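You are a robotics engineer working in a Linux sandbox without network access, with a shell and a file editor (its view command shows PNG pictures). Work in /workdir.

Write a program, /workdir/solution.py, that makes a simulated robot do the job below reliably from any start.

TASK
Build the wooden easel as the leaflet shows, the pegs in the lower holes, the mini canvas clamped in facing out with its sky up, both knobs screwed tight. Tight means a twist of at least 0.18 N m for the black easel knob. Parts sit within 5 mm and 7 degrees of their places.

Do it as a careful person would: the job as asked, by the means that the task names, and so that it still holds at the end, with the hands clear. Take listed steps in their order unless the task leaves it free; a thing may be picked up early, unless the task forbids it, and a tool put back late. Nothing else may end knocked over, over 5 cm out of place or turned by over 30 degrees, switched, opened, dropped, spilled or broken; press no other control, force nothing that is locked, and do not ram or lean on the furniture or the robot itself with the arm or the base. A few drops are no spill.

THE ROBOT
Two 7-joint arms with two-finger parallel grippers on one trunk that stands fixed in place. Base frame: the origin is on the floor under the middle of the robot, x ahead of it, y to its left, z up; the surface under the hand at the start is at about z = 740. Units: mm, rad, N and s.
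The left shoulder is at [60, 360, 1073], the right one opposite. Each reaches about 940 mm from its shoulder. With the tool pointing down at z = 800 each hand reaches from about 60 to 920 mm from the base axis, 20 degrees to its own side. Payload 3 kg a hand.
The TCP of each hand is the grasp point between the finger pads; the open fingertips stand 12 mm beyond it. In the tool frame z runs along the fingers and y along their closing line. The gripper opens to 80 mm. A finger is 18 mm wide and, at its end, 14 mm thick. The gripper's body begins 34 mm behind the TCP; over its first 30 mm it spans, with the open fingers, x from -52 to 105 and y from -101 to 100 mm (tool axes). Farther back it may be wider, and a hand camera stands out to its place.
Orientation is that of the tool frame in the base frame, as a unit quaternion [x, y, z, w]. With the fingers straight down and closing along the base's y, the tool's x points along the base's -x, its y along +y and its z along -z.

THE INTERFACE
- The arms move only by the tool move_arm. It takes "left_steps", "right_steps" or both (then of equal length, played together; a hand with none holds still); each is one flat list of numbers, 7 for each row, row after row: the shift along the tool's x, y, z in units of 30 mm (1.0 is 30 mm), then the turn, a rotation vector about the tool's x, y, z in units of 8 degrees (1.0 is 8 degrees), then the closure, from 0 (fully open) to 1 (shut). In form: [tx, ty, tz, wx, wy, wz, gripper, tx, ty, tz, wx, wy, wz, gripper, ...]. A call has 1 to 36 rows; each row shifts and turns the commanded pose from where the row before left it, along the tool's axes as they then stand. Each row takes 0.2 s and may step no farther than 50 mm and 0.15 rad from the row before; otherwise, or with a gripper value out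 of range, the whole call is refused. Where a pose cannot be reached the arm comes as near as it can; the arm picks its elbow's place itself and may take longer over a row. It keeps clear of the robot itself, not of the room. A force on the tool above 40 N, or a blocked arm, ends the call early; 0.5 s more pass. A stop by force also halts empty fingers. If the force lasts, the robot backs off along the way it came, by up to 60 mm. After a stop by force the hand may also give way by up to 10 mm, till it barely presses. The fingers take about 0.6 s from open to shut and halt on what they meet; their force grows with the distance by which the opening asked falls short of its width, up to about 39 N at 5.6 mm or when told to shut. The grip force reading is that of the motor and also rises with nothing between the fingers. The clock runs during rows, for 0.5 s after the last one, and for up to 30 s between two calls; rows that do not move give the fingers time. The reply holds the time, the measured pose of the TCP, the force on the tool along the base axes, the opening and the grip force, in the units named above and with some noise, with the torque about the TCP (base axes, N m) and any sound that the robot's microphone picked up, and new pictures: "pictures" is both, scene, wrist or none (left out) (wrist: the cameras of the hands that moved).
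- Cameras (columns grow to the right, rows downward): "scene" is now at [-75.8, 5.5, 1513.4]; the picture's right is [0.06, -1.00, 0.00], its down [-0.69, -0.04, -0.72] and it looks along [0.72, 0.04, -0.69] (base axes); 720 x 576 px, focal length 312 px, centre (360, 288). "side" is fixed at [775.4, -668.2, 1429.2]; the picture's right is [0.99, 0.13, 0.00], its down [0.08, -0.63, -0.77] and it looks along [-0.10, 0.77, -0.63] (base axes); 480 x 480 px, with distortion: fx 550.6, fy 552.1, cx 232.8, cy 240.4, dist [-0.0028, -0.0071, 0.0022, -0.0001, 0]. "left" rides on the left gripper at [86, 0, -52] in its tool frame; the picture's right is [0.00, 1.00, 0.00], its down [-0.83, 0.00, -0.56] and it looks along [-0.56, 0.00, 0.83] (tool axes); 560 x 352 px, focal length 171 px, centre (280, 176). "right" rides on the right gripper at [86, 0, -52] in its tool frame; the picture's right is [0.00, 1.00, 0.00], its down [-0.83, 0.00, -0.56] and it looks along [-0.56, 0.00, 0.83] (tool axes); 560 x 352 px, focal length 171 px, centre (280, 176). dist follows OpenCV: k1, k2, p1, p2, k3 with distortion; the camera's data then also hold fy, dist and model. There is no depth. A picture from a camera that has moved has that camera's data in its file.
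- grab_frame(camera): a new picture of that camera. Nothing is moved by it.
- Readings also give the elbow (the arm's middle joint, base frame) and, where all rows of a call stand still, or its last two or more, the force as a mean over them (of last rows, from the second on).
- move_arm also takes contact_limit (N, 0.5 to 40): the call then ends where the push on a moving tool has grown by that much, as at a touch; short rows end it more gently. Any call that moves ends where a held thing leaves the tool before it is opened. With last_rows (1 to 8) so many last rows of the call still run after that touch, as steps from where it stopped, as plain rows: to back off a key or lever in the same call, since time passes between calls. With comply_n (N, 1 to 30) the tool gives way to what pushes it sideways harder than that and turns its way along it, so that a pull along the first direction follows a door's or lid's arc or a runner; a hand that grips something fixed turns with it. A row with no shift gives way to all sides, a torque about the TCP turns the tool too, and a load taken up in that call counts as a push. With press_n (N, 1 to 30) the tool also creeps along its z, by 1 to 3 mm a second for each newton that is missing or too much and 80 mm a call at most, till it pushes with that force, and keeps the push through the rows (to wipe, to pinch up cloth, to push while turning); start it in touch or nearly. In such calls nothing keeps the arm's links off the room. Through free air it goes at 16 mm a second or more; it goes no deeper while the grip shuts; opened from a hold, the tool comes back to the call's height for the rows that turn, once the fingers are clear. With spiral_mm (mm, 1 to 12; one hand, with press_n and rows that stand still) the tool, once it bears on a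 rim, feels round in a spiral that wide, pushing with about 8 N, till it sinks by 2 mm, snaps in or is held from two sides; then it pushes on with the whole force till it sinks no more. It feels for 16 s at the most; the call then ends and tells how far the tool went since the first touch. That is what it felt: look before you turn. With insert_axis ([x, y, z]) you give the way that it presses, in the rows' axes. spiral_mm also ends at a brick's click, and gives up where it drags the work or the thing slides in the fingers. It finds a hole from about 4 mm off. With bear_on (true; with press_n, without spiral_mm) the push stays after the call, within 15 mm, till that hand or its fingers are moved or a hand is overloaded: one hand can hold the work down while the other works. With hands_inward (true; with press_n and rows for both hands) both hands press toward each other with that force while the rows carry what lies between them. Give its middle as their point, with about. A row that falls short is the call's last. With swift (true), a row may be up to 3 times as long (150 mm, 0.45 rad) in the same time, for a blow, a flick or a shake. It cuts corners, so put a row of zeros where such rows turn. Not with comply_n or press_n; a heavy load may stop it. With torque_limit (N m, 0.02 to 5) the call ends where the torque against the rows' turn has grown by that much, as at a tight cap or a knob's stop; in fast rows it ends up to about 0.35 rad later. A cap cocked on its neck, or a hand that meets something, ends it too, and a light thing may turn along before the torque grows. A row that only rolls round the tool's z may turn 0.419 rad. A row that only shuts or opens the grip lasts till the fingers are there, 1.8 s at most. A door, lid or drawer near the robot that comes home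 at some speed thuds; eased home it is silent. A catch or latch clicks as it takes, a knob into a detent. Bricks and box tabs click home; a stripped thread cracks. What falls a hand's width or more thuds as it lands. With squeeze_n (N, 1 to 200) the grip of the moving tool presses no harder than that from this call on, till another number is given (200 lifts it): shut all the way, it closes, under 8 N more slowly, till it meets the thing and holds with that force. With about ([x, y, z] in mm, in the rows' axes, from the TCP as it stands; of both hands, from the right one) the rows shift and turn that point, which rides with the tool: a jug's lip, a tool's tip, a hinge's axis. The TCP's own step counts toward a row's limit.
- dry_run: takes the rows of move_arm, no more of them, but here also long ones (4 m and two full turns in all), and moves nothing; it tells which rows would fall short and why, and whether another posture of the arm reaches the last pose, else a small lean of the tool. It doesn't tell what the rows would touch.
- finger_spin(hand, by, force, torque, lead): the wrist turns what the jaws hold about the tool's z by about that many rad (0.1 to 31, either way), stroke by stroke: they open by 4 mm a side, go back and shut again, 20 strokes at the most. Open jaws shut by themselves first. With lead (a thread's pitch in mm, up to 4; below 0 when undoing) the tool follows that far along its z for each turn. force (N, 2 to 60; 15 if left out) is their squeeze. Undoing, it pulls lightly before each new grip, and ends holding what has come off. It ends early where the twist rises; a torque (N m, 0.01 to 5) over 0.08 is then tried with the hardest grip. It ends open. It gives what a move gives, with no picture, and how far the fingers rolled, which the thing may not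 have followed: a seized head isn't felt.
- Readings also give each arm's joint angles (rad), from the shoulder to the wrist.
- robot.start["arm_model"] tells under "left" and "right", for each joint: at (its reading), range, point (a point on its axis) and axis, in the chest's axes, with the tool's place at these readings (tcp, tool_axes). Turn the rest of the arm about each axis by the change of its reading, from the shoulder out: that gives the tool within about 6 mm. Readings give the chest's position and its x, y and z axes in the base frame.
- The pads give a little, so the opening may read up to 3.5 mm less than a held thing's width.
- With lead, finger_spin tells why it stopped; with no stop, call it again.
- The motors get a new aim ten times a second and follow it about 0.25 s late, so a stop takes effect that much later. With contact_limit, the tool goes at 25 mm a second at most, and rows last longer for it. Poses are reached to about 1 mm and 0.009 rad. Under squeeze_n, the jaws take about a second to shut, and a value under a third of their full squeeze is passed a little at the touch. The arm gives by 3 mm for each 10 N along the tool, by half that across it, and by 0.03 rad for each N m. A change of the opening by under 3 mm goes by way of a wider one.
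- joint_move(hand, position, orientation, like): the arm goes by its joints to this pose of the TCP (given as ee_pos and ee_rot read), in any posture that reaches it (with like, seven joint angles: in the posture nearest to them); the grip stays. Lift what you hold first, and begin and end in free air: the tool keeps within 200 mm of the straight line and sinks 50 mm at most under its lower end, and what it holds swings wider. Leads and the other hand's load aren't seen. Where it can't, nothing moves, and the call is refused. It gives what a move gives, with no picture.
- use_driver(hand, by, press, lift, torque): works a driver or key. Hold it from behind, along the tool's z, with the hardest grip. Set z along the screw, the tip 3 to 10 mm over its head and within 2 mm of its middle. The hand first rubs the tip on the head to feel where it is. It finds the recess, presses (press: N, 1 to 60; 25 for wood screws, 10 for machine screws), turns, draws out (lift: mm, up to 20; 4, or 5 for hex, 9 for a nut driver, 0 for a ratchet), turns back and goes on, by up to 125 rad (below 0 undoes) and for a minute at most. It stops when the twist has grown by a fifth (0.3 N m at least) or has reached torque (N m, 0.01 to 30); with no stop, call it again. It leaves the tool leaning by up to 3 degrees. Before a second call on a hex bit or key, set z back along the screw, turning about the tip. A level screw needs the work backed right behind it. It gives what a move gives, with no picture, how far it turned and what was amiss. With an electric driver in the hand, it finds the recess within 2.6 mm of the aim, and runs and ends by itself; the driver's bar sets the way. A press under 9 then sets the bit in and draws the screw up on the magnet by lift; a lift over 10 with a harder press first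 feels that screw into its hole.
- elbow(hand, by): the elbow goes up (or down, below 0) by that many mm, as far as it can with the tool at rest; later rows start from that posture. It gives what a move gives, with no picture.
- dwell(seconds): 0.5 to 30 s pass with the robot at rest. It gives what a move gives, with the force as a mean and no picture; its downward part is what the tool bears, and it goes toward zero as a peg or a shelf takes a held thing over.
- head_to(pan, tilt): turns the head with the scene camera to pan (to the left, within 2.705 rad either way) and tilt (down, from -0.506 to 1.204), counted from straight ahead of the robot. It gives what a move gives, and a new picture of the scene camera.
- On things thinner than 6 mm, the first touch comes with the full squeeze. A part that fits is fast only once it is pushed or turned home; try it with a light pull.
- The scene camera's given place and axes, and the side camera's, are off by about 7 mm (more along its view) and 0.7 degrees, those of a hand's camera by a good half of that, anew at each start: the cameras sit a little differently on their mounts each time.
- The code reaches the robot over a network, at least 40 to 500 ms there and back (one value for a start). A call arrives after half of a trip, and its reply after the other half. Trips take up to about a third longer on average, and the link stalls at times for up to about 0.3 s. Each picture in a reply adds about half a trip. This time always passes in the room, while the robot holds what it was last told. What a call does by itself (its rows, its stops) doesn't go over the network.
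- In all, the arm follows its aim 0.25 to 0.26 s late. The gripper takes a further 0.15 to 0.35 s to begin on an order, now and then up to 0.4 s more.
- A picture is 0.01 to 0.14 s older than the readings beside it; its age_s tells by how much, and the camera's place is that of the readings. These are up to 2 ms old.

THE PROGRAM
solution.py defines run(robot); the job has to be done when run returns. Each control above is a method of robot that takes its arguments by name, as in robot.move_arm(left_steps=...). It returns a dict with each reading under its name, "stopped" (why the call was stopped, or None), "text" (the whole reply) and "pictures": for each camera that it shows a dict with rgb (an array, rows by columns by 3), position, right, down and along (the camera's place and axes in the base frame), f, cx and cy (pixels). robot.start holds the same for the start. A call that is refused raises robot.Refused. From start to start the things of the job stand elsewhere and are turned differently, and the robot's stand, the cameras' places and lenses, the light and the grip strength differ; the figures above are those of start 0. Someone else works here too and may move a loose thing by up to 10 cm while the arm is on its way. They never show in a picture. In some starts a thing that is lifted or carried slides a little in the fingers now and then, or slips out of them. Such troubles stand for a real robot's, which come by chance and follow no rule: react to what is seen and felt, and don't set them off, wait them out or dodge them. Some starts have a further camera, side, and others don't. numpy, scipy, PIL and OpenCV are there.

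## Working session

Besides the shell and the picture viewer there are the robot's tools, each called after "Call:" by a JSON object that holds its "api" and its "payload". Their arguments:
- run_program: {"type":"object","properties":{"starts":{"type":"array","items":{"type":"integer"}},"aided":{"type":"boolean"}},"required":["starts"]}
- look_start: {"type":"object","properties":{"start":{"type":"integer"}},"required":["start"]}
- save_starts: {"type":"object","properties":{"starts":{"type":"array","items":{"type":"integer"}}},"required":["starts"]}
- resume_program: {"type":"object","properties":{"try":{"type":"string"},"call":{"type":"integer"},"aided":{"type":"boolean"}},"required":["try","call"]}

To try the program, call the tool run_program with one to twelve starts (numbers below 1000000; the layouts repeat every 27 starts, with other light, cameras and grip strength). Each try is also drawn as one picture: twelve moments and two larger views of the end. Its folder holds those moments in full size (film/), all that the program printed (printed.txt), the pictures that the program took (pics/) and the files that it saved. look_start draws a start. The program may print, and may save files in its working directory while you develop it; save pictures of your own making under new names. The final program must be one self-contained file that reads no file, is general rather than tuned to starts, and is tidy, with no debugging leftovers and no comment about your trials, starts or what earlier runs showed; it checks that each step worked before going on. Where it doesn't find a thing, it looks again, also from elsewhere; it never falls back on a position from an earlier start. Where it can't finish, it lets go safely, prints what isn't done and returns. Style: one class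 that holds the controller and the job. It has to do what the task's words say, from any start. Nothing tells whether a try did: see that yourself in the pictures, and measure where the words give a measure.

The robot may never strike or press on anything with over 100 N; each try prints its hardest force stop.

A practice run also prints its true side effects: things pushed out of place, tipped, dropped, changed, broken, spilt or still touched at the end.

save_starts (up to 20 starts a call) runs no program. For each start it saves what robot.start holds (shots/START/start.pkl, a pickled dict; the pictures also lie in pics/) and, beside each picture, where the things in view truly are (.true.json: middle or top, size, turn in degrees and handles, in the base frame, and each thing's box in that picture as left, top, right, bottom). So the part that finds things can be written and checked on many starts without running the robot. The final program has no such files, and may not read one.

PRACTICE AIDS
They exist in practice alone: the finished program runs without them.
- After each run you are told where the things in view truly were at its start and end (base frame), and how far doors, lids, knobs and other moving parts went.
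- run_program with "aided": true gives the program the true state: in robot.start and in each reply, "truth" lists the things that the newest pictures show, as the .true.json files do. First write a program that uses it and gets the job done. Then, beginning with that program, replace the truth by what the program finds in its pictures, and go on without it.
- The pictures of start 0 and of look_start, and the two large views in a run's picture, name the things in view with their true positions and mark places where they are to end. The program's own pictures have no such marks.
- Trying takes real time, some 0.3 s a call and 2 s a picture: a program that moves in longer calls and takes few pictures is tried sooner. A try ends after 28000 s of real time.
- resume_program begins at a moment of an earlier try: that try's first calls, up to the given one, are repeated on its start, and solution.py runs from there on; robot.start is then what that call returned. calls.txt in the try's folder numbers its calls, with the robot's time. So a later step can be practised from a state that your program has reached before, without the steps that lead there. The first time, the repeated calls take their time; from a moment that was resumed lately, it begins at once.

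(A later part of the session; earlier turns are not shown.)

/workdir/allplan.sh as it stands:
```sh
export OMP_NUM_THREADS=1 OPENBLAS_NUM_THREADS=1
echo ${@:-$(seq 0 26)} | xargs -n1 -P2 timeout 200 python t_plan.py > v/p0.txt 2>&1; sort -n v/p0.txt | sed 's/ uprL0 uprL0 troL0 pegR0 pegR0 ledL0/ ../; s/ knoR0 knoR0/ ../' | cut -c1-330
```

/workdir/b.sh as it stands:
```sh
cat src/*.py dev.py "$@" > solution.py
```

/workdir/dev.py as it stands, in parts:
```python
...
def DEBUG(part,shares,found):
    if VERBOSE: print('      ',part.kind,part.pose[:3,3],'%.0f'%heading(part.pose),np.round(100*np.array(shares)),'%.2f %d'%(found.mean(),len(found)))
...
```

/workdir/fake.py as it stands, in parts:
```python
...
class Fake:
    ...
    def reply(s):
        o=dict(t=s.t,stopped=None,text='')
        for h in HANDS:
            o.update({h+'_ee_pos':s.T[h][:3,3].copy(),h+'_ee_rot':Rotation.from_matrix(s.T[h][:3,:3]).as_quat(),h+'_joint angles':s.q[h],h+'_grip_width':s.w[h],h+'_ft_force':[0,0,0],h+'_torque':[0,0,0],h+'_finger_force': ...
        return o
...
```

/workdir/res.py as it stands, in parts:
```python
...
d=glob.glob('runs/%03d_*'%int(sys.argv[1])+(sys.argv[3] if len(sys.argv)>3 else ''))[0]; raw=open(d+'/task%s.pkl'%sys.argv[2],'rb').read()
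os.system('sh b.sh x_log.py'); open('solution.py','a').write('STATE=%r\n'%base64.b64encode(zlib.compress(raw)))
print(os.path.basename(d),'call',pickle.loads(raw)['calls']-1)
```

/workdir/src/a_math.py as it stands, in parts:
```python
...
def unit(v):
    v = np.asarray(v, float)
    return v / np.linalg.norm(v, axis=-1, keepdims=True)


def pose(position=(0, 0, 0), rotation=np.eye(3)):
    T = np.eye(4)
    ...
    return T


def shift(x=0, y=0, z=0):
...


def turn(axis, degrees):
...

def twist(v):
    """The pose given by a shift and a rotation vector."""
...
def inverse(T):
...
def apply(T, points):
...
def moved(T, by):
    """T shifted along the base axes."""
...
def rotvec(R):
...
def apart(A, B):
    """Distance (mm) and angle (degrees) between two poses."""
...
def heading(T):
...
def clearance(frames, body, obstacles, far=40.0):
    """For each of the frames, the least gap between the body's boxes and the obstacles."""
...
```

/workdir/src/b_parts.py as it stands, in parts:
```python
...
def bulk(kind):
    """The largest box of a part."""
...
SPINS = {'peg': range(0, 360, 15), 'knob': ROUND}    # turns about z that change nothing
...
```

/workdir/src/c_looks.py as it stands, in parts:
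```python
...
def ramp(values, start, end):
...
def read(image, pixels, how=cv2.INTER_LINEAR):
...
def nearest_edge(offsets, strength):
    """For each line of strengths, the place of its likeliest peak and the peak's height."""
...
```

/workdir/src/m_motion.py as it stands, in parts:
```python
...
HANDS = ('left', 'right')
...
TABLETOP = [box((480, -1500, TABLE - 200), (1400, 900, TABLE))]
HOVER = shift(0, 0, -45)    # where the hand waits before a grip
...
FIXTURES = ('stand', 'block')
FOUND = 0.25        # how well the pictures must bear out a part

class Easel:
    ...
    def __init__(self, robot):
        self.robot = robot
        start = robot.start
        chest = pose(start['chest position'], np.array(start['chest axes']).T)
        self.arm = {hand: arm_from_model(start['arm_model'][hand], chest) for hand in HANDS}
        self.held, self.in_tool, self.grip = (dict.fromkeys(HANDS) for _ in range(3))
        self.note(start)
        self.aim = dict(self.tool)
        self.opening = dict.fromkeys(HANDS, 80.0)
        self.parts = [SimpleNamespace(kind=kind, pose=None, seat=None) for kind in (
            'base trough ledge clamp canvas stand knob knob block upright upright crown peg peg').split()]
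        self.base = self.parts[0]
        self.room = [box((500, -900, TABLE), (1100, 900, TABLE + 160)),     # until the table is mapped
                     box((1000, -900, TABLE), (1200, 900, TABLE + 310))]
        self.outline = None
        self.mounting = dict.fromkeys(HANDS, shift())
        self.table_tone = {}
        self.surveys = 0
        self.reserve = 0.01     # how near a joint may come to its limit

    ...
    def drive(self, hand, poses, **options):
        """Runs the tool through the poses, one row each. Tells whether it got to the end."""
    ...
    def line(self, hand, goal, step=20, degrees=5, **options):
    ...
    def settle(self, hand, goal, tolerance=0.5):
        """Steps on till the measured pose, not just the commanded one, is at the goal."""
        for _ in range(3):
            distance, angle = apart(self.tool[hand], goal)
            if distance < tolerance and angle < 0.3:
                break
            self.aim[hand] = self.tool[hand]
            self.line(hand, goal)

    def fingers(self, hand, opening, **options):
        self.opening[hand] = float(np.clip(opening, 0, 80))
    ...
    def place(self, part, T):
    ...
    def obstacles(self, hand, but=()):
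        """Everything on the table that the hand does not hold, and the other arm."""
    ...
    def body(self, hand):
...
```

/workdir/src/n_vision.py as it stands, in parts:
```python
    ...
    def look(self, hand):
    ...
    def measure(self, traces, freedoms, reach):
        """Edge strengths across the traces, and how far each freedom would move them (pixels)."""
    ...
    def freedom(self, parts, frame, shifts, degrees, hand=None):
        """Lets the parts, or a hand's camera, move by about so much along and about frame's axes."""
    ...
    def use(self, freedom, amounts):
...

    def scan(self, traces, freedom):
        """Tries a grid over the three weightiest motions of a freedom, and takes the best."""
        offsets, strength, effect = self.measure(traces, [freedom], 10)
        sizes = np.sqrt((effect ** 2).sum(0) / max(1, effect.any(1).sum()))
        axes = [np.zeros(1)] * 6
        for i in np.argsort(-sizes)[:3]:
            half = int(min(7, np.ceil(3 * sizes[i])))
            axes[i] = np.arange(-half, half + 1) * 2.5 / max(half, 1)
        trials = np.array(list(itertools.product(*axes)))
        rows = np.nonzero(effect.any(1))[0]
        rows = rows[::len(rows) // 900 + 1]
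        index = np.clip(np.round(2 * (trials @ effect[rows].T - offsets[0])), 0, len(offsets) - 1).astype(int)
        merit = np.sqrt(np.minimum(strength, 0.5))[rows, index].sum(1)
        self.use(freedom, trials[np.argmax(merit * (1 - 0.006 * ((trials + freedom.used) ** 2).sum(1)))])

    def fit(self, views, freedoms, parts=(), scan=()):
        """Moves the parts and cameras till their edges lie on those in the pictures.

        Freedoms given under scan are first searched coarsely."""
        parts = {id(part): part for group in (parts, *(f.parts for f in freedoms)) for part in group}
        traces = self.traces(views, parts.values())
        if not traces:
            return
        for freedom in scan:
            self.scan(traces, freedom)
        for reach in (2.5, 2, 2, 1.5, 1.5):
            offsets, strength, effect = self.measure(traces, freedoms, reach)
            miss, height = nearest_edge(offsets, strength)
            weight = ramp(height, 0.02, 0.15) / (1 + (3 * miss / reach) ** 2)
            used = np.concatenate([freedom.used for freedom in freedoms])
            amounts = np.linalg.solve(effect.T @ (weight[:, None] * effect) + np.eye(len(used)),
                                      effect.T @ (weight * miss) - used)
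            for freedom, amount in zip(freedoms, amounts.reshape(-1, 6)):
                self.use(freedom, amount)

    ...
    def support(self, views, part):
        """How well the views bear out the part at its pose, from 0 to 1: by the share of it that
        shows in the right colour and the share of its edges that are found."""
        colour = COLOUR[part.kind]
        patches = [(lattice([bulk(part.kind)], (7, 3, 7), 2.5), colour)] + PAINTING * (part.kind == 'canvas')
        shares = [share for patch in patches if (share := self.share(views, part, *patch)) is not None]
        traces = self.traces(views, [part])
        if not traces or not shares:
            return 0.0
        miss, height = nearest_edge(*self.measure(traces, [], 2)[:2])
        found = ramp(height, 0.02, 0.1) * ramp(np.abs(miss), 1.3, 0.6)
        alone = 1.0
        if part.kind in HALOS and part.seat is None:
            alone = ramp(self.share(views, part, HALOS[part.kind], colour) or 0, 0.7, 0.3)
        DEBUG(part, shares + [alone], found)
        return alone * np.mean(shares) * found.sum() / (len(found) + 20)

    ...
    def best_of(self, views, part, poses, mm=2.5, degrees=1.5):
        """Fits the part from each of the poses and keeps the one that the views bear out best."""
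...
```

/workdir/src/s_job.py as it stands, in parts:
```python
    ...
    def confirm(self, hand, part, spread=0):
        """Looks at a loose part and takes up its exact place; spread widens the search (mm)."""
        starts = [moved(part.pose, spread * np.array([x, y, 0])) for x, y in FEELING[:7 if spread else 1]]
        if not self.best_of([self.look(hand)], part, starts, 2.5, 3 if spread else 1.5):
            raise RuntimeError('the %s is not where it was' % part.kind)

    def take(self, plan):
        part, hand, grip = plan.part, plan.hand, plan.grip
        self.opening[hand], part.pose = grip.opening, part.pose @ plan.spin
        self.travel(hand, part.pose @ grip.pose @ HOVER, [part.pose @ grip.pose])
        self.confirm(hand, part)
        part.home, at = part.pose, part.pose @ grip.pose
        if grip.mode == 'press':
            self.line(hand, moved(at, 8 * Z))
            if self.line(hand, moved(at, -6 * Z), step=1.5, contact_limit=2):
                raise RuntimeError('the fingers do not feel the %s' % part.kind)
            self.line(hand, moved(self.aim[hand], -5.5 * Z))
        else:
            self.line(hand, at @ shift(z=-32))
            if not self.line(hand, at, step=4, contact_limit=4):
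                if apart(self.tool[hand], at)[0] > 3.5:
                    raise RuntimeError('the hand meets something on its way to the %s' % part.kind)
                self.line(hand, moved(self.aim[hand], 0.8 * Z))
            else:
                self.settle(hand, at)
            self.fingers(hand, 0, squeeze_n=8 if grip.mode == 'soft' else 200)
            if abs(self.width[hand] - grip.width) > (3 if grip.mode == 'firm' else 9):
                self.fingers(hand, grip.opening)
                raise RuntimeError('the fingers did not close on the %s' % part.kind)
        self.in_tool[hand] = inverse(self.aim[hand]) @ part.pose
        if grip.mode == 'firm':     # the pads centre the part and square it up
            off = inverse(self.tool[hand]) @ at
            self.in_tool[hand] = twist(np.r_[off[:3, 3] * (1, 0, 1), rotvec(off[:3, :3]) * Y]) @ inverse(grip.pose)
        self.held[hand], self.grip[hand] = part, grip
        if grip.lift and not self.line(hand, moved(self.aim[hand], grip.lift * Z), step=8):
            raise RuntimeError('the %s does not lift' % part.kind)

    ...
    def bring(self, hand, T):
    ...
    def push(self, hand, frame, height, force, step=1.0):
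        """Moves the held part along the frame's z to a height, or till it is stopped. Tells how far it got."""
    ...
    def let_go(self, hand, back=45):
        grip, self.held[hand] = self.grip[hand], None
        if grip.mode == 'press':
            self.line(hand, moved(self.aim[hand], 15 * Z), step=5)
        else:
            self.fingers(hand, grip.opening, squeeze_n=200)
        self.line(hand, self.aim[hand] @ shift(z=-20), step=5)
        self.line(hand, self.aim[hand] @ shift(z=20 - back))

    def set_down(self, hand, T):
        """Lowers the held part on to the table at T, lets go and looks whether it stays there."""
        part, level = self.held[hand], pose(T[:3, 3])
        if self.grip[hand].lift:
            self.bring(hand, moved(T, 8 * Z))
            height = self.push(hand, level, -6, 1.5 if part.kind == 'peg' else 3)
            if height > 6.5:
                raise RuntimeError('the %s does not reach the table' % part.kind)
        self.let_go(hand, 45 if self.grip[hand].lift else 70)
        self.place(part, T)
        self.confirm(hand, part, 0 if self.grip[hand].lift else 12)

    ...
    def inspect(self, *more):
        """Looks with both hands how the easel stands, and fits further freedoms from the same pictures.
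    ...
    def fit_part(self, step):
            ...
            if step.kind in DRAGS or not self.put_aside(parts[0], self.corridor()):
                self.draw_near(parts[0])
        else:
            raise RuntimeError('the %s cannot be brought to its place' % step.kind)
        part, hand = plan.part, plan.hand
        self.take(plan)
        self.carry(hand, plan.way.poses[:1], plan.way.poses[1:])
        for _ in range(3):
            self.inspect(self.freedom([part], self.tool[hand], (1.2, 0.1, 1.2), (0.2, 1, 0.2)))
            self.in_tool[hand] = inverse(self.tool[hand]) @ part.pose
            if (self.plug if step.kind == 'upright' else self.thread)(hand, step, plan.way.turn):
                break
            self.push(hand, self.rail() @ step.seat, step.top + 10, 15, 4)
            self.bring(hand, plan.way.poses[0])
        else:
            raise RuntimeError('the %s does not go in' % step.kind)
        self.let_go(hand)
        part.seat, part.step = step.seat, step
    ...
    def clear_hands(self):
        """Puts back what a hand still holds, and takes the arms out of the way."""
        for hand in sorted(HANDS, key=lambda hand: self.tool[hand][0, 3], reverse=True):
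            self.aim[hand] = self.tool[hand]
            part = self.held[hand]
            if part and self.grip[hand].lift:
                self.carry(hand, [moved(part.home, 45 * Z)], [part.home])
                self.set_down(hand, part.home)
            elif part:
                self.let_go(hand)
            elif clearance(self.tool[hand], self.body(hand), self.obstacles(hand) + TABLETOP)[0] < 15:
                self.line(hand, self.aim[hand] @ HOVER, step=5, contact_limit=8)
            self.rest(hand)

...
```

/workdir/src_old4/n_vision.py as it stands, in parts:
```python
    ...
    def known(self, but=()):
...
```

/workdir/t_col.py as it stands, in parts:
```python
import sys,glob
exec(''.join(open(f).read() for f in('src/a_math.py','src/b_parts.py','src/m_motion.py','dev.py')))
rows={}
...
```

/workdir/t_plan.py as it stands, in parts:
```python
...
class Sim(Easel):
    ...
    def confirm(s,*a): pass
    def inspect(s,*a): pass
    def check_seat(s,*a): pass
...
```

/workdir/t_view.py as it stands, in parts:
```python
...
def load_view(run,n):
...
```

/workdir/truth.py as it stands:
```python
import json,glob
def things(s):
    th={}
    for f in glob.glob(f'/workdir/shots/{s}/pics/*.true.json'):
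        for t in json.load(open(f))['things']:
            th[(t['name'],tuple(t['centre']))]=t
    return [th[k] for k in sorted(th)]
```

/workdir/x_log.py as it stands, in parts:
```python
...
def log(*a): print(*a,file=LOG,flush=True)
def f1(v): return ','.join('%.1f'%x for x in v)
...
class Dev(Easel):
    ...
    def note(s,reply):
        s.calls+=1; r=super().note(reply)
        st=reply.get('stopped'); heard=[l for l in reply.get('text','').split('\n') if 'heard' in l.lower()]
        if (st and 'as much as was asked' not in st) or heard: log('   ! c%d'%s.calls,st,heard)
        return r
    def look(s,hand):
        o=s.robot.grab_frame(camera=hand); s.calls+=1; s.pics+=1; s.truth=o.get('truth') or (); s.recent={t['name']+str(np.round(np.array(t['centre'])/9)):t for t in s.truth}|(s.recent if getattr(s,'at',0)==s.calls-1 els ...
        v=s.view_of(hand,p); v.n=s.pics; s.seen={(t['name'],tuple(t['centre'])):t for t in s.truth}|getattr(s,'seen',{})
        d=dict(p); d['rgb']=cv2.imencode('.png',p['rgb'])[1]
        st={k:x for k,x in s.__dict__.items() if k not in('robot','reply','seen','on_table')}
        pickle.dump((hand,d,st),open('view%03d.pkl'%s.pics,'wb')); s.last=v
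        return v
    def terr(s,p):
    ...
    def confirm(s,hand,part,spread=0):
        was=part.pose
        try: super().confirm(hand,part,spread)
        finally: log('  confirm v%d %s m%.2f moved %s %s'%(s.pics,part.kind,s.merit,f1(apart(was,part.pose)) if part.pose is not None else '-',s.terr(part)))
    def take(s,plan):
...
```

View /workdir/runs/029_start64/film.png

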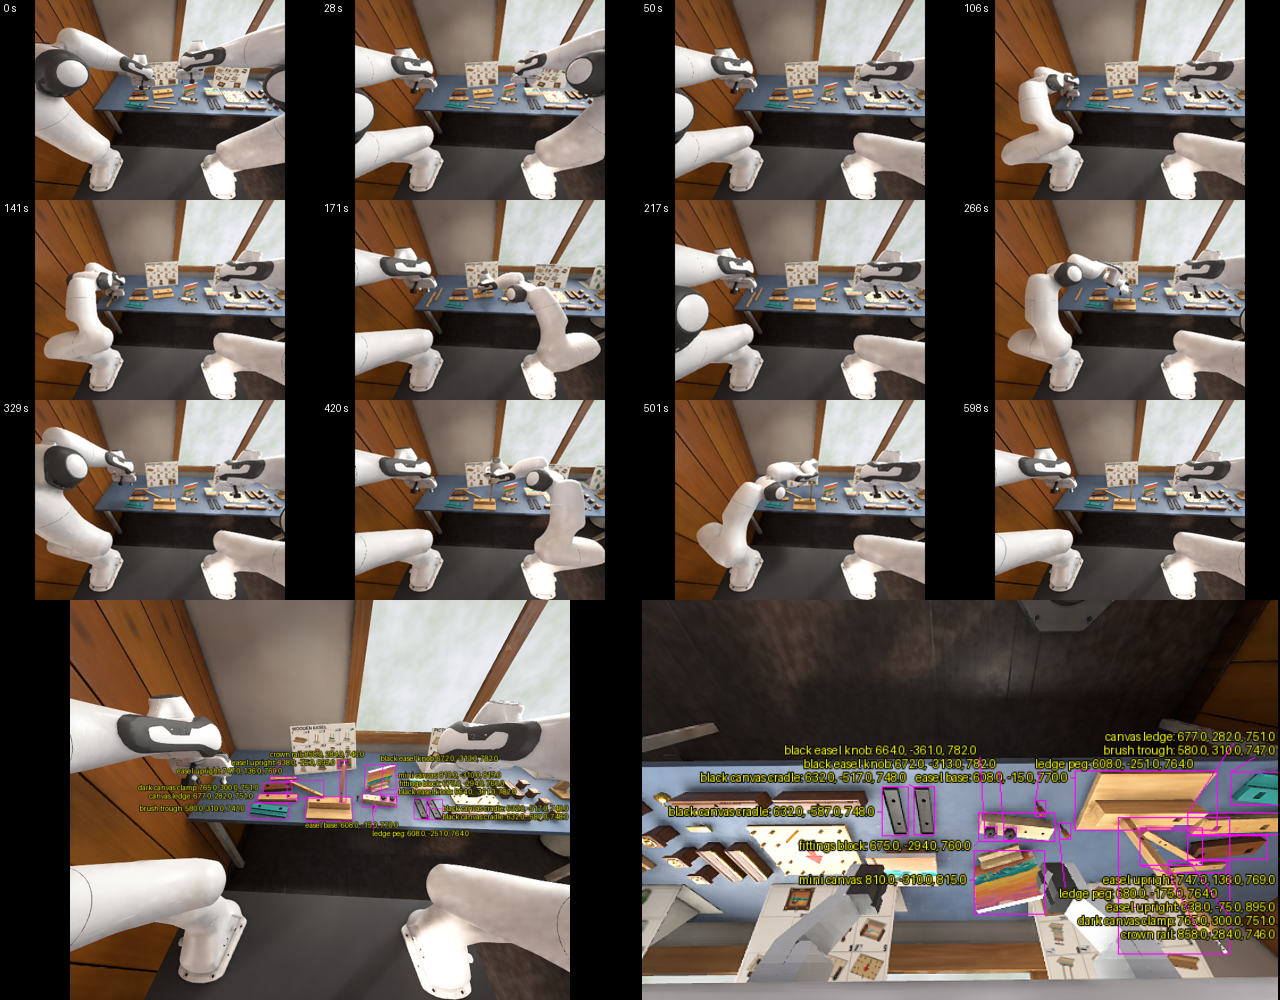

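```bash
cd /workdir; ls -la --time-style=full-iso runs/027_*/left0.pkl runs/027_*/right5.pkl | awk '{print $7,$9}' | sort; sed -n 76,90p runs/029_start64/calls.txt; export OMP_NUM_THREADS=1 OPENBLAS_NUM_THREADS=1; python t_view.py 29 15 16 17 35
```

```text
22:21:34.304493091 runs/027_start50/left0.pkl
22:21:35.908584281 runs/027_start41/left0.pkl
22:21:36.024683245 runs/027_start44/left0.pkl
22:21:36.656819572 runs/027_start56/left0.pkl
22:21:54.064297627 runs/027_start36/left0.pkl
22:21:55.954972923 runs/027_start55/left0.pkl
22:21:56.795902922 runs/027_start61/left0.pkl
22:21:58.577704305 runs/027_start39/left0.pkl
22:22:00.217420342 runs/027_start50/right5.pkl
22:22:03.879299162 runs/027_start44/right5.pkl
22:22:04.077787004 runs/027_start56/right5.pkl
22:22:04.781414500 runs/027_start41/right5.pkl
22:22:11.269924750 runs/027_start49/left0.pkl
22:22:19.413251940 runs/027_start36/right5.pkl
22:22:20.896359848 runs/027_start55/right5.pkl
22:22:21.204608769 runs/027_start61/right5.pkl
22:22:22.712490917 runs/027_start39/right5.pkl
22:22:34.371933330 runs/027_start49/right5.pkl
76 168.3 s move_arm
77 169.0 s move_arm
78 170.7 s move_arm
79 178.6 s move_arm
80 181.6 s move_arm
81 182.3 s move_arm
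82 183.1 s move_arm
83 183.9 s move_arm
84 184.7 s move_arm
85 185.4 s move_arm
86 186.8 s move_arm
87 191.5 s move_arm
88 193.3 s joint_move
89 196.1 s move_arm
90 196.2 s grab_frame
```

View /workdir/v/a.png

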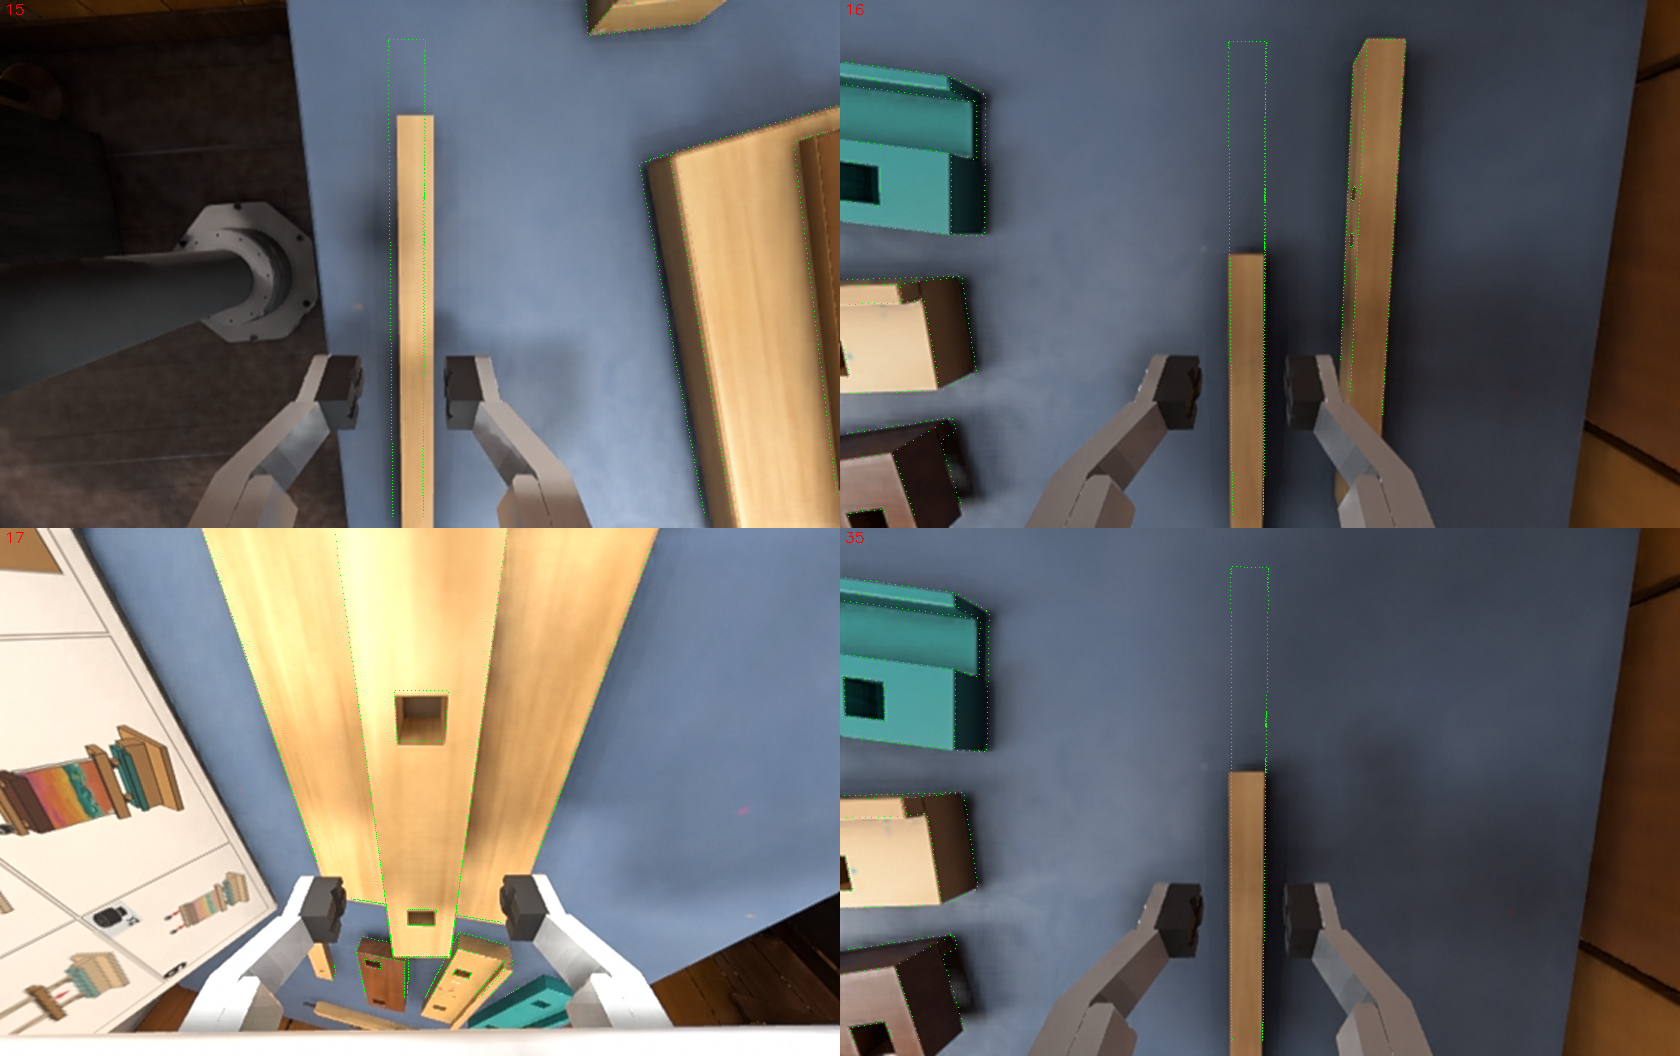

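```bash
cd /workdir; export OMP_NUM_THREADS=1 OPENBLAS_NUM_THREADS=1; python - <<'E'
__name__='x'
exec(open('t_view.py').read())
for run,ns in((28,(19,32)),(29,(15,16))):
  for n in ns:
    s,v,h=load_view(run,n); print(run,n,s.reply['t'] if hasattr(s,'reply') else '',[(apply(p.pose,(0,0,130)),round(heading(p.pose@turn(Y,-90)))) for p in s.parts if p.kind=='upright' and p.pose is not None],[(t['centre'],t['yaw']) for t in s.truth if 'upright' in t['name']], s.tool[h][:3,3])
E
sed -n 86,92p runs/028_start64/calls.txt; sed -n 48,58p runs/029_start64/calls.txt
```

```text
28 19  [(array([674.5, 620. , 748. ]), 0), (array([645.2, 560.1, 748. ]), 180)] [([645.0, 560.0, 748.0], 0.0), ([713.0, 600.0, 748.0], 97.0)] [679.2 618.9 798.6]
28 32  [(array([722.5, 594.5, 748. ]), 1), (array([644.5, 560.4, 748. ]), 180)] [([645.0, 560.0, 748.0], 0.0), ([722.0, 594.0, 748.0], -129.0)] [710.1 594.9 809.9]
29 15  [(array([673.9, 597.8, 748. ]), 0), (array([556.4,  34.6, 748. ]), -94)] [([559.0, 0.0, 748.0], 98.0), ([674.0, 598.0, 748.0], 180.0)] [555.6  29.7 798.3]
29 16  [(array([673.9, 597.8, 748. ]), 0), (array([675., 540., 748.]), 0)] [([765.0, 540.0, 748.0], 180.0), ([674.0, 598.0, 748.0], 180.0)] [677.7 540.3 795.2]
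86 202.4 s move_arm
87 204.9 s joint_move
88 212.6 s move_arm
89 212.6 s grab_frame
90 216.4 s move_arm
91 218.5 s move_arm
92 218.6 s grab_frame
48 116.1 s joint_move
49 126.4 s move_arm
50 126.4 s grab_frame
51 127.5 s move_arm
52 129.6 s move_arm
53 130.4 s move_arm
54 131.2 s move_arm
55 131.9 s move_arm
56 133.1 s move_arm
57 134.8 s move_arm
58 139.8 s move_arm
```

```bash
cd /workdir; export OMP_NUM_THREADS=1 OPENBLAS_NUM_THREADS=1; python - <<'E'
p='src/n_vision.py'; s=open(p).read()
s=s.replace("""        miss, height = nearest_edge(*self.measure(traces, [], 2)[:2])
        found = ramp(height, 0.02, 0.1) * ramp(np.abs(miss), 1.3, 0.6)
""","""        offsets, strength, effect = self.measure(traces, [self.freedom([part], part.pose, (1, 1, 1), (0, 0, 0))], 2)
        miss, height = nearest_edge(offsets, strength)
        found = ramp(height, 0.02, 0.1) * ramp(np.abs(miss), 1.3, 0.6)
        weights = unit(effect[:, :3] + 1e-9) ** 4
        by_axis = (found @ weights + 3 * found.mean()) / (weights.sum(0) + 3)
""")
s=s.replace("""        DEBUG(part, shares + [alone], found)
        return alone * np.mean(shares) * found.sum() / (len(found) + 20)""","""        DEBUG(part, shares + [alone, *by_axis], found)
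        return alone * np.mean(shares) * by_axis.min() * len(found) / (len(found) + 20)""")
s=s.replace("shows in the right colour and the share of its edges that are found.","shows in the right colour, and the share found of the edges that fix it along its worst axis.")
open(p,'w').write(s)
E
cat > t_conf.py <<'E'
__name__='x'
exec(open('t_view.py').read())
VERBOSE=True
for a in sys.argv[2:]:
    n,kind=a.split(':'); s,v,h=load_view(sys.argv[1] if not sys.argv[1].isdigit() else int(sys.argv[1]),int(n))
    p=min([p for p in s.known() if p.kind.startswith(kind)],key=lambda p:np.linalg.norm((p.pose@bulk(p.kind)[0])[:3,3]-s.tool[h][:3,3]))
    print(a,end=''); m=s.best_of([v],p,[p.pose]); print('    -> %.2f'%m)
E
python t_conf.py 29 13:up 14:up 15:up 16:up 17:ba 30:up 35:up;python t_conf.py 28 15:up 16:up 17:ba 18:ba 32:up 33:up 34:up 36:up; cat t_vis.py
```

```text
13:up       upright [634.   93.5 748. ] 87 [100. 100.  72.  99.  38.] 0.96 327
    -> 0.35
14:up       upright [543.9 598.4 748. ] 180 [100. 100.  98.  97.  99.] 0.98 477
    -> 0.94
15:up       upright [570.1 166.3 748. ] 86 [ 86. 100.  28.  81.  26.] 0.75 332
    -> 0.00
16:up       upright [544.8 539.3 748. ] -180 [ 56. 100.  39.  54.  21.] 0.52 473
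    -> 0.00
17:ba       base [782.8   9.3 740. ] 102 [ 94. 100.  99.  96.  97.] 0.97 841
    -> 0.88
30:up       upright [543.5 598.4 748. ] 180 [100. 100.  99.  99.  99.] 0.99 334
    -> 0.93
35:up       upright [547.7 539.5 748. ] 180 [ 57. 100.  40.  56.  22.] 0.55 475
    -> 0.00
15:up       upright [566.3 163.7 748. ] 86 [100. 100. 100. 100. 100.] 1.00 462
    -> 0.96
16:up       upright [775.2 559.3 748. ] -0 [100. 100.  97.  96.  99.] 0.96 476
    -> 0.92
17:ba       base [782.7   8.9 740. ] 102 [ 83. 100.  97.  95.  96.] 0.95 845
    -> 0.77
18:ba       base [610.5  -7.3 740. ] -90 [100. 100.  99.  93.  98.] 0.95 833
    -> 0.91
32:up       upright [592.4 592.  748. ] -179 [100. 100.  85.  91.  68.] 0.88 504
    -> 0.65
33:up       upright [540.4 621.4 748. ] -179 [100. 100.  85.  90.  73.] 0.88 409
    -> 0.70
34:up       upright [539.6 620.7 748. ] -179 [100. 100.  96.  94.  96.] 0.94 327
    -> 0.89
36:up       upright [540.1 619.9 748. ] -179 [100. 100.  98.  97.  99.] 0.97 468
    -> 0.93
exec(open('load.py').read())
ims=[]
for d in sorted(glob.glob('runs/027_*')):
    if [a for a in sys.argv[1:] if a!='v'] and d[-2:] not in sys.argv[1:]: continue
    VERBOSE='v' in sys.argv
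    t=time.time(); s,views,T=survey_set(d); s.recognise(views); VERBOSE=False
    print(d[-2:],'%.0fs'%(time.time()-t),len(s.room),*[np.r_[s.mounting[h][:3,3],np.degrees(rotvec(s.mounting[h][:3,:3]))].round(1) for h in HANDS],s.inside_table(np.array([600.,0,0])))
    print('  ',' '.join('%s %.2f %s'%(p.kind[:3],s.support(views,p) if p.pose is not None else 0,err(p,T)) for p in s.parts))
    ims.append(draw(s.parts,d[-2:],extra=s.room,outline=s.outline)); pickle.dump((s.room,s.outline),open('v/room%s.pkl'%d[-2:],'wb'))
sheet(ims)
```

```bash
cd /workdir; export OMP_NUM_THREADS=1 OPENBLAS_NUM_THREADS=1; echo 55 56 61 39 41 44 49 50 36 | xargs -n1 -P2 python t_vis.py 2>&1 | cut -c1-420
```

```text
55 30s 124 [-0.7 -0.6 -3.6  0.4 -0.3  0.1] [-0.2  1.8 -0.3 -0.  -0.2  0.1] 89.61637433946966
   bas 0.74 -0.2,-0.5/0.1 tro 0.87 -1.2,0.1/0.4 led 0.87 -0.5,-0.4/0.1 cla 0.89 -1.5,-0.1/0.3 can 0.67 0.8,-0.4/0.3 sta 0.86 0.6,-0.8/0.4 kno 0.55 -0.4,-0.6 kno 0.51 0.1,-1.0 blo 0.87 -0.2,-0.8/0.3 upr 0.69 -1.1,-1.0/0.1 upr 0.65 -0.7,-1.3/0.1 cro 0.79 -1.3,-0.5/0.3 peg 0.66 0.1,-1.3 peg 0.61 0.0,-0.7
56 32s 115 [-3.5 -1.1  5.2 -0.1  0.3 -0.1] [ 0.5  1.3  3.2  0.3  0.1 -0.2] 87.63146355609751
   bas 0.80 -0.0,-0.2/0.1 tro 0.90 1.6,-0.1/0.5 led 0.88 0.6,0.3/0.5 cla 0.91 1.4,-0.1/0.2 can 0.70 -1.1,-0.5/0.2 sta 0.86 -0.9,-0.3/0.1 kno 0.57 -1.0,0.5 kno 0.62 -1.1,0.3 blo 0.92 -0.4,0.2/0.3 upr 0.78 0.1,0.1/0.7 upr 0.80 0.4,0.3/0.6 cro 0.87 1.0,0.5/0.1 peg 0.73 1.0,-0.9 peg 0.70 -0.0,-0.1
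61 32s 129 [ 3.3  1.4 -2.1  0.2  0.   0.3] [-1.3  3.2 -2.1  0.1 -0.2  0.1] 87.24554416631912
   bas 0.80 -0.3,-0.3/0.7 tro 0.80 -1.0,0.6/0.1 led 0.84 -0.8,1.0/0.3 cla 0.82 -0.3,1.0/0.2 can 0.57 0.4,-1.2/0.0 sta 0.70 -0.1,-1.1/0.0 kno 0.51 -0.8,-2.0 kno 0.39 -0.1,-1.4 blo 0.83 -0.0,-1.5/0.6 upr 0.52 -0.2,-0.8/0.3 upr 0.56 -0.2,-0.5/0.2 cro 0.83 -0.1,1.2/0.2 peg 0.64 0.3,-2.1 peg 0.55 1.5,-1.5
39 34s 106 [ 4.1 -1.4 -4.7 -0.1 -0.6 -0.4] [-0.1 -0.5 -0.1  0.3 -0.1 -0.1] 88.36459553855231
   bas 0.71 0.5,-0.3/0.6 tro 0.83 0.7,-1.2/0.2 led 0.79 0.5,-0.3/0.3 cla 0.83 0.1,-0.3/0.2 can 0.77 1.7,-0.1/0.0 sta 0.83 1.6,0.0/0.3 kno 0.58 0.7,0.3 kno 0.56 1.1,0.5 blo 0.89 0.8,0.3/0.4 upr 0.75 0.4,-0.1/0.1 upr 0.75 0.3,-0.2/0.1 cro 0.83 -0.3,-1.2/0.4 peg 0.75 1.0,-0.2 peg 0.69 1.1,-0.8
41 31s 132 [-2.3  2.6  1.3  0.3 -0.1 -0.3] [ 4.9 -3.3 -3.5  0.  -0.2 -0.3] 85.012609375959
   bas 0.84 0.3,-0.1/0.0 tro 0.90 -0.2,-0.6/0.3 led 0.84 0.2,-0.5/0.4 cla 0.93 0.2,0.1/0.1 can 0.77 1.0,-0.6/0.1 sta 0.85 0.9,-0.8/0.1 kno 0.64 0.2,-0.8 kno 0.63 0.3,-1.2 blo 0.90 -0.0,-1.5/0.0 upr 0.75 -0.8,-0.3/0.2 upr 0.70 -0.3,-0.7/0.1 cro 0.77 -0.9,0.3/0.2 peg 0.71 0.1,-0.8 peg 0.55 0.5,-0.4
44 31s 180 [ 1.7  0.3  4.4  0.4 -0.4  0.1] [ 0.5 -2.1 -2.5 -0.1  0.1  0.1] 40.706030275290324
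   bas 0.77 0.8,0.4/0.3 tro 0.93 0.1,0.5/0.3 led 0.89 1.3,0.6/0.1 cla 0.91 0.1,0.9/0.2 can 0.67 -0.2,-1.1/0.0 sta 0.86 -0.5,-0.9/0.1 kno 0.57 -1.2,-0.9 kno 0.61 -0.9,-0.0 blo 0.86 -1.3,-0.5/0.2 upr 0.70 0.4,0.1/0.0 upr 0.72 -0.3,-0.1/0.1 cro 0.86 0.7,0.5/0.3 peg 0.73 -0.5,-0.8 peg 0.75 -0.5,-1.6
49 32s 177 [ 4.   1.5  4.4 -0.1 -0.2  0.2] [ 0.3  1.6  2.2  0.2 -0.5  0.1] 84.25046549626879
   bas 0.70 1.6,-0.5/0.0 tro 0.80 2.3,-0.8/0.4 led 0.81 2.2,-0.7/0.5 cla 0.86 1.1,-0.9/0.0 can 0.71 1.2,-0.2/0.4 sta 0.80 1.0,-0.2/0.5 kno 0.55 0.5,0.7 kno 0.48 0.1,0.7 blo 0.89 0.1,0.3/0.3 upr 0.63 1.1,-0.1/0.2 upr 0.68 0.7,0.1/0.3 cro 0.85 1.3,-1.7/0.1 peg 0.62 0.8,-0.6 peg 0.51 0.2,-0.1
50 30s 99 [-0.1  1.   0.3  0.5 -0.1  0. ] [-4.4 -1.  -4.8  0.1 -0.  -0. ] 85.04565645393427
   bas 0.80 -0.5,0.1/0.0 tro 0.90 0.2,0.4/0.2 led 0.88 1.2,-0.0/0.4 cla 0.89 0.6,0.5/0.6 can 0.70 -1.3,-0.8/0.1 sta 0.82 -1.1,-0.7/0.1 kno 0.59 -1.9,-0.2 kno 0.55 -2.1,0.2 blo 0.94 -1.0,-0.2/0.1 upr 0.76 -0.2,0.7/0.2 upr 0.79 0.1,-0.0/0.4 cro 0.87 0.9,-0.7/0.1 peg 0.76 -1.7,-0.6 peg 0.66 -1.1,0.5
36 28s 142 [ 0.  -2.7  4.3  0.3  0.   0.1] [-4.5  4.5 -0.5  0.7 -0.2  0.1] 84.02505356324822
   bas 0.58 0.2,0.7/0.4 tro 0.86 1.9,-0.7/0.3 led 0.86 1.9,-0.6/0.2 cla 0.85 1.1,-0.2/0.1 can 0.69 -0.8,1.7/0.1 sta 0.75 -0.4,1.5/0.1 kno 0.49 -0.2,1.4 kno 0.45 -0.3,0.7 blo 0.89 0.4,1.7/0.1 upr 0.67 1.2,0.2/0.4 upr 0.73 0.8,1.0/0.2 cro 0.83 1.5,0.1/0.3 peg 0.65 0.3,0.9 peg 0.53 -0.2,1.8
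```

```bash
cd /workdir; export OMP_NUM_THREADS=1 OPENBLAS_NUM_THREADS=1; python - <<'E'
p='src/n_vision.py'; s=open(p).read()
a=s.index("    def scan(self"); b=s.index("    def fit(self")
s=s[:a]+'''    def scan(self, traces, freedom):
        """Tries a grid over the three weightiest motions of a freedom, then each of them finely."""
        offsets, strength, effect = self.measure(traces, [freedom], 10)
        rows = np.nonzero(effect.any(1))[0]
        if not len(rows):
            return
        strength, effect = np.sqrt(np.minimum(strength[rows], 0.5)), effect[rows]

        def best(trials, weights):
            rows = np.nonzero(weights > 0.2)[0]
            rows = rows[::len(rows) // 900 + 1]
            index = np.clip(np.round(2 * (trials @ effect[rows].T - offsets[0])), 0, len(offsets) - 1)
            merit = strength[rows, index.astype(int)] @ weights[rows] + 1
            return trials[np.argmax(merit * (1 - 0.006 * ((trials + freedom.used) ** 2).sum(1)))]

        sizes = np.sqrt((effect ** 2).mean(0))
        motions, axes = np.argsort(-sizes)[:3], [np.zeros(1)] * 6
        for i in motions:
            half = int(min(7, np.ceil(3 * sizes[i])))
            axes[i] = np.arange(-half, half + 1) * 2.5 / max(half, 1)
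        amounts = best(np.array(list(itertools.product(*axes))), np.ones(len(rows)))
        for i in motions[sizes[motions] > 0]:
            trials = np.where(np.arange(6) == i, np.linspace(-2.5, 2.5, 41)[:, None], amounts)
            amounts = best(trials, np.abs(effect[:, i]) / np.abs(effect[:, i]).max())
        self.use(freedom, amounts)

'''+s[b:]
open(p,'w').write(s)

p='src/m_motion.py'; s=open(p).read()
s=s.replace("""            if distance < tolerance and angle < 0.3:
                break
            self.aim[hand] = self.tool[hand]
            self.line(hand, goal)
""","""            if distance < tolerance and angle < 0.3:
                break
            self.aim[hand] = self.tool[hand]
            if not self.line(hand, goal, contact_limit=4):
                break
""")
s=s.replace("FOUND = 0.25        # how well the pictures must bear out a part","FOUND, SURE = 0.25, 0.42    # how well the pictures must bear out a part: from afar and from near by")
open(p,'w').write(s)

p='src/s_job.py'; s=open(p).read()
s=s.replace("""        if not self.best_of([self.look(hand)], part, starts, 2.5, 3 if spread else 1.5):
            raise""","""        merit = self.best_of([self.look(hand)], part, starts, 2.5, 3 if spread else 1.5)
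        if merit < (FOUND if part.kind in SPINS else SURE):
            self.place(part, None)
            raise""")
s=s.replace("""                self.fingers(hand, grip.opening)
                raise RuntimeError('the fingers did not close on the %s' % part.kind)
        self.in_tool[hand] = inverse(self.aim[hand]) @ part.pose
        if grip.mode == 'firm':     # the pads centre the part and square it up
            off = inverse(self.tool[hand]) @ at
            self.in_tool[hand] = twist(np.r_[off[:3, 3] * (1, 0, 1), rotvec(off[:3, :3]) * Y]) @ inverse(grip.pose)
""","""                raise RuntimeError('the fingers did not close on the %s' % part.kind)
        if part.kind not in SPINS:
            self.confirm(hand, part)
        self.in_tool[hand] = inverse(self.aim[hand]) @ part.pose
        if grip.mode == 'firm':     # the pads centre the part and square it up
            off = inverse(self.tool[hand]) @ part.pose @ grip.pose
            self.in_tool[hand] = twist(np.r_[off[:3, 3] * (1, 0, 1), rotvec(off[:3, :3]) * Y]) @ inverse(grip.pose)
""")
s=s.replace("""        part, hand, grip = plan.part, plan.hand, plan.grip
        self.opening[hand], part.pose""","""        part, hand, grip = plan.part, plan.hand, plan.grip
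        self.grip[hand], self.opening[hand], part.pose""").replace("self.opening[hand], part.pose = grip.opening,","self.opening[hand], part.pose = grip, grip.opening,")
s=s.replace("        self.held[hand], self.grip[hand] = part, grip\n","        self.held[hand] = part\n")
s=s.replace("""            self.bring(hand, moved(T, 8 * Z))
            height = self.push(hand, level, -6, 1.5 if part.kind == 'peg' else 3)
            if height > 6.5:
""","""            self.settle(hand, self.aim[hand])
            height = self.push(hand, level, -8, 1.5 if part.kind == 'peg' else 3, 1.5 if part.kind == 'peg' else 3)
            if height > (7 if part.kind == 'peg' else 20):
""")
s=s.replace("""            elif part:
                self.let_go(hand)
            elif clearance(self.tool[hand], self.body(hand), self.obstacles(hand) + TABLETOP)[0] < 15:
                self.line(hand, self.aim[hand] @ HOVER, step=5, contact_limit=8)
""","""            elif self.at_work[hand]:
                self.let_go(hand)
""")
s=s.replace("""        self.line(hand, self.aim[hand] @ shift(z=20 - back))
""","""        self.line(hand, self.aim[hand] @ shift(z=20 - back))
        self.at_work[hand] = False
""")
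s=s.replace("""        part.home, at = part.pose, part.pose @ grip.pose
""","""        part.home, at, self.at_work[hand] = part.pose, part.pose @ grip.pose, True
""")
s=s.replace("""            self.inspect(self.freedom([part], self.tool[hand], (1.2, 0.1, 1.2), (0.2, 1, 0.2)))
""","""            if self.inspect(self.freedom([part], self.tool[hand], (1.5, 0.1, 1.5), (0.2, 1, 0.2))) < FOUND:
                raise RuntimeError('the %s does not lie in the fingers as it should' % part.kind)
""")
open(p,'w').write(s)
p='src/m_motion.py'; s=open(p).read()
s=s.replace("self.held, self.in_tool, self.grip = (dict.fromkeys(HANDS) for _ in range(3))","self.held, self.in_tool, self.grip, self.at_work = (dict.fromkeys(HANDS) for _ in range(4))")
open(p,'w').write(s)

p='x_log.py'; s=open(p).read()
s=s.replace("st={k:x for k,x in s.__dict__.items() if k not in('robot','reply','seen','on_table')}","st={k:x for k,x in s.__dict__.items() if k not in('robot','seen','last')}")
s=s.replace("""        st=reply.get('stopped');""","""        h=getattr(s,'cur','left'); print(s.calls-1,'%.1f'%reply['t'],h[0],f1(s.tool[h][:3,3]),'F',f1(reply[h+'_ft_force']),'T',f1(10*np.array(reply[h+'_torque'])),'w%.1f'%s.width[h],'STOP' if reply.get('stopped') else '','>'.join(f.name for f in traceback.extract_stack()[-6:-1] if f.name not in('drive','line','attempt','run')),file=CALLS,flush=True)
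        st=reply.get('stopped');""").replace("EV=[]","CALLS=open('moves.txt','w')").replace("    def look(s,hand):","    def drive(s,hand,*a,**k): s.cur=hand; return super().drive(hand,*a,**k)\n    def look(s,hand):")
s=s.replace("log('  confirm v%d %s m%.2f moved %s %s'%(s.pics,part.kind,s.merit,f1(apart(was,part.pose)) if part.pose is not None else '-',s.terr(part)))","log('  confirm v%d m%.2f d%s %s'%(s.pics,s.merit,f1(apart(was,part.pose)) if part.pose is not None else '-',s.terr(part)))")
open(p,'w').write(s)
E
python t_conf.py 29 13:up 14:up 15:up 16:up 17:ba 30:up 35:up;python t_conf.py 28  32:up 33:up 34:up 36:up;  echo 55 56 61 36 | xargs -n1 -P2 python t_vis.py 2>&1 | cut -c1-420; sh allplan.sh 0 10
```

```text
13:up       upright [634.1  95.1 748. ] 87 [100. 100.  99.  99. 100.] 0.99 330
    -> 0.93
14:up       upright [543.9 598.4 748. ] 180 [100. 100.  98.  97.  99.] 0.97 477
    -> 0.94
15:up       upright [570.2 166.8 748. ] 86 [ 86. 100.  27.  80.  26.] 0.74 335
    -> 0.00
16:up       upright [544.9 539.3 748. ] -180 [ 56. 100.  39.  54.  21.] 0.53 473
    -> 0.00
17:ba       base [782.8   9.3 740. ] 102 [ 94. 100.  99.  96.  97.] 0.97 841
    -> 0.88
30:up       upright [543.5 598.4 748. ] 180 [100. 100.  99.  99.  99.] 0.99 334
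    -> 0.93
35:up       upright [547.7 539.5 748. ] 180 [ 57. 100.  40.  56.  22.] 0.55 475
    -> 0.00
32:up       upright [592.7 592.  748. ] -179 [100. 100.  85.  92.  65.] 0.88 504
    -> 0.62
33:up       upright [540.4 621.4 748. ] -179 [100. 100.  85.  90.  73.] 0.88 409
    -> 0.70
34:up       upright [539.6 620.7 748. ] -179 [100. 100.  96.  94.  96.] 0.94 327
    -> 0.89
36:up       upright [540.1 619.9 748. ] -179 [100. 100.  98.  97.  99.] 0.97 468
    -> 0.93
55 30s 124 [-0.7 -0.6 -3.6  0.4 -0.3  0.1] [-0.2  1.8 -0.3 -0.  -0.2  0.1] 89.61637433946966
   bas 0.74 -0.2,-0.5/0.1 tro 0.87 -1.2,0.1/0.4 led 0.87 -0.5,-0.4/0.1 cla 0.89 -1.5,-0.1/0.3 can 0.67 0.8,-0.4/0.3 sta 0.86 0.6,-0.8/0.4 kno 0.55 -0.4,-0.6 kno 0.51 0.1,-1.0 blo 0.87 -0.2,-0.8/0.3 upr 0.69 -1.1,-1.0/0.1 upr 0.65 -0.7,-1.3/0.1 cro 0.79 -1.3,-0.5/0.3 peg 0.62 0.1,-1.2 peg 0.61 0.0,-0.7
56 30s 115 [-3.5 -1.1  5.2 -0.1  0.3 -0.1] [ 0.5  1.3  3.3  0.3  0.1 -0.2] 87.63146355609751
   bas 0.80 -0.0,-0.2/0.1 tro 0.90 1.6,-0.1/0.5 led 0.88 0.6,0.3/0.5 cla 0.91 1.4,-0.1/0.2 can 0.70 -1.1,-0.5/0.2 sta 0.87 -0.9,-0.3/0.1 kno 0.57 -1.0,0.5 kno 0.62 -1.1,0.3 blo 0.92 -0.4,0.2/0.3 upr 0.78 0.1,0.1/0.7 upr 0.80 0.4,0.3/0.6 cro 0.86 1.0,0.5/0.1 peg 0.70 -0.0,-0.1 peg 0.73 1.0,-0.9
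61 31s 129 [ 3.3  1.4 -2.1  0.2  0.   0.3] [-1.4  3.2 -2.1  0.1 -0.2  0.1] 87.24554416631912
   bas 0.80 -0.3,-0.3/0.7 tro 0.80 -1.0,0.6/0.1 led 0.84 -0.8,1.0/0.3 cla 0.82 -0.3,1.0/0.2 can 0.57 0.4,-1.2/0.0 sta 0.70 -0.1,-1.1/0.0 kno 0.50 -0.8,-2.1 kno 0.39 -0.2,-1.5 blo 0.84 -0.0,-1.5/0.6 upr 0.53 -0.2,-0.8/0.3 upr 0.56 -0.2,-0.6/0.2 cro 0.83 -0.1,1.2/0.2 peg 0.64 0.3,-2.2 peg 0.56 1.5,-1.6
36 32s 141 [ 0.  -2.7  4.3  0.2  0.   0.1] [-4.5  4.4 -0.4  0.7 -0.2  0.1] 84.02505356324822
   bas 0.58 0.2,0.6/0.4 tro 0.87 1.9,-0.7/0.3 led 0.86 1.9,-0.6/0.2 cla 0.85 1.1,-0.2/0.1 can 0.68 -0.8,1.7/0.1 sta 0.75 -0.4,1.5/0.1 kno 0.49 -0.2,1.4 kno 0.48 -0.3,0.7 blo 0.88 0.4,1.7/0.1 upr 0.73 0.8,1.0/0.2 upr 0.67 1.2,0.1/0.4 cro 0.83 1.5,0.1/0.3 peg 0.65 0.3,1.0 peg 0.52 -0.2,1.7
                                                    ~~~~~^^
                                                    ~~~~~^^
                              ~~~~~~^^^^
                              ~~~~~~^^^^
    def attempt(s,action,*a): action(*a); return True
    def attempt(s,action,*a): action(*a); return True
    with contextlib.redirect_stdout(io.StringIO()): s.run()
    with contextlib.redirect_stdout(io.StringIO()): s.run()
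  File "/workdir/t_plan.py", line 34, in attempt
  File "/workdir/t_plan.py", line 34, in attempt
  File "/workdir/t_plan.py", line 40, in <module>
  File "/workdir/t_plan.py", line 40, in <module>
  File "<string>", line 1617, in fit_part
  File "<string>", line 1617, in fit_part
  File "<string>", line 1675, in run
  File "<string>", line 1675, in run
Traceback (most recent call last):
Traceback (most recent call last):
TypeError: '<' not supported between instances of 'NoneType' and 'float'
TypeError: '<' not supported between instances of 'NoneType' and 'float'
```

```bash
cd /workdir; export OMP_NUM_THREADS=1 OPENBLAS_NUM_THREADS=1; sed -i 's/def inspect(s,\*a): pass/def inspect(s,*a): return 1/' t_plan.py; sh allplan.sh 0 10; sh b.sh x_log.py; rm -f runs/028*/view0[2-7]* runs/029*/view0[4-9]*
```

```text
0 FAIL no hand gets at the knob @fit_part>draw_near cpu 60 t 486 short 0 room 0.16 uprL0>660,600,180 uprL0>660,539,180 pegR0>630,-380,0 basLs30>610,20,-89 pegR0>540,-300,0 .. canR0 claL0 croL53 knoR0
10 ok cpu 28 t 493 short 0 room 0.15 uprL0>660,599,-180 uprL0>660,540,180 basR0>610,-10,-90 .. canR0 claL0 croL20 ..
```

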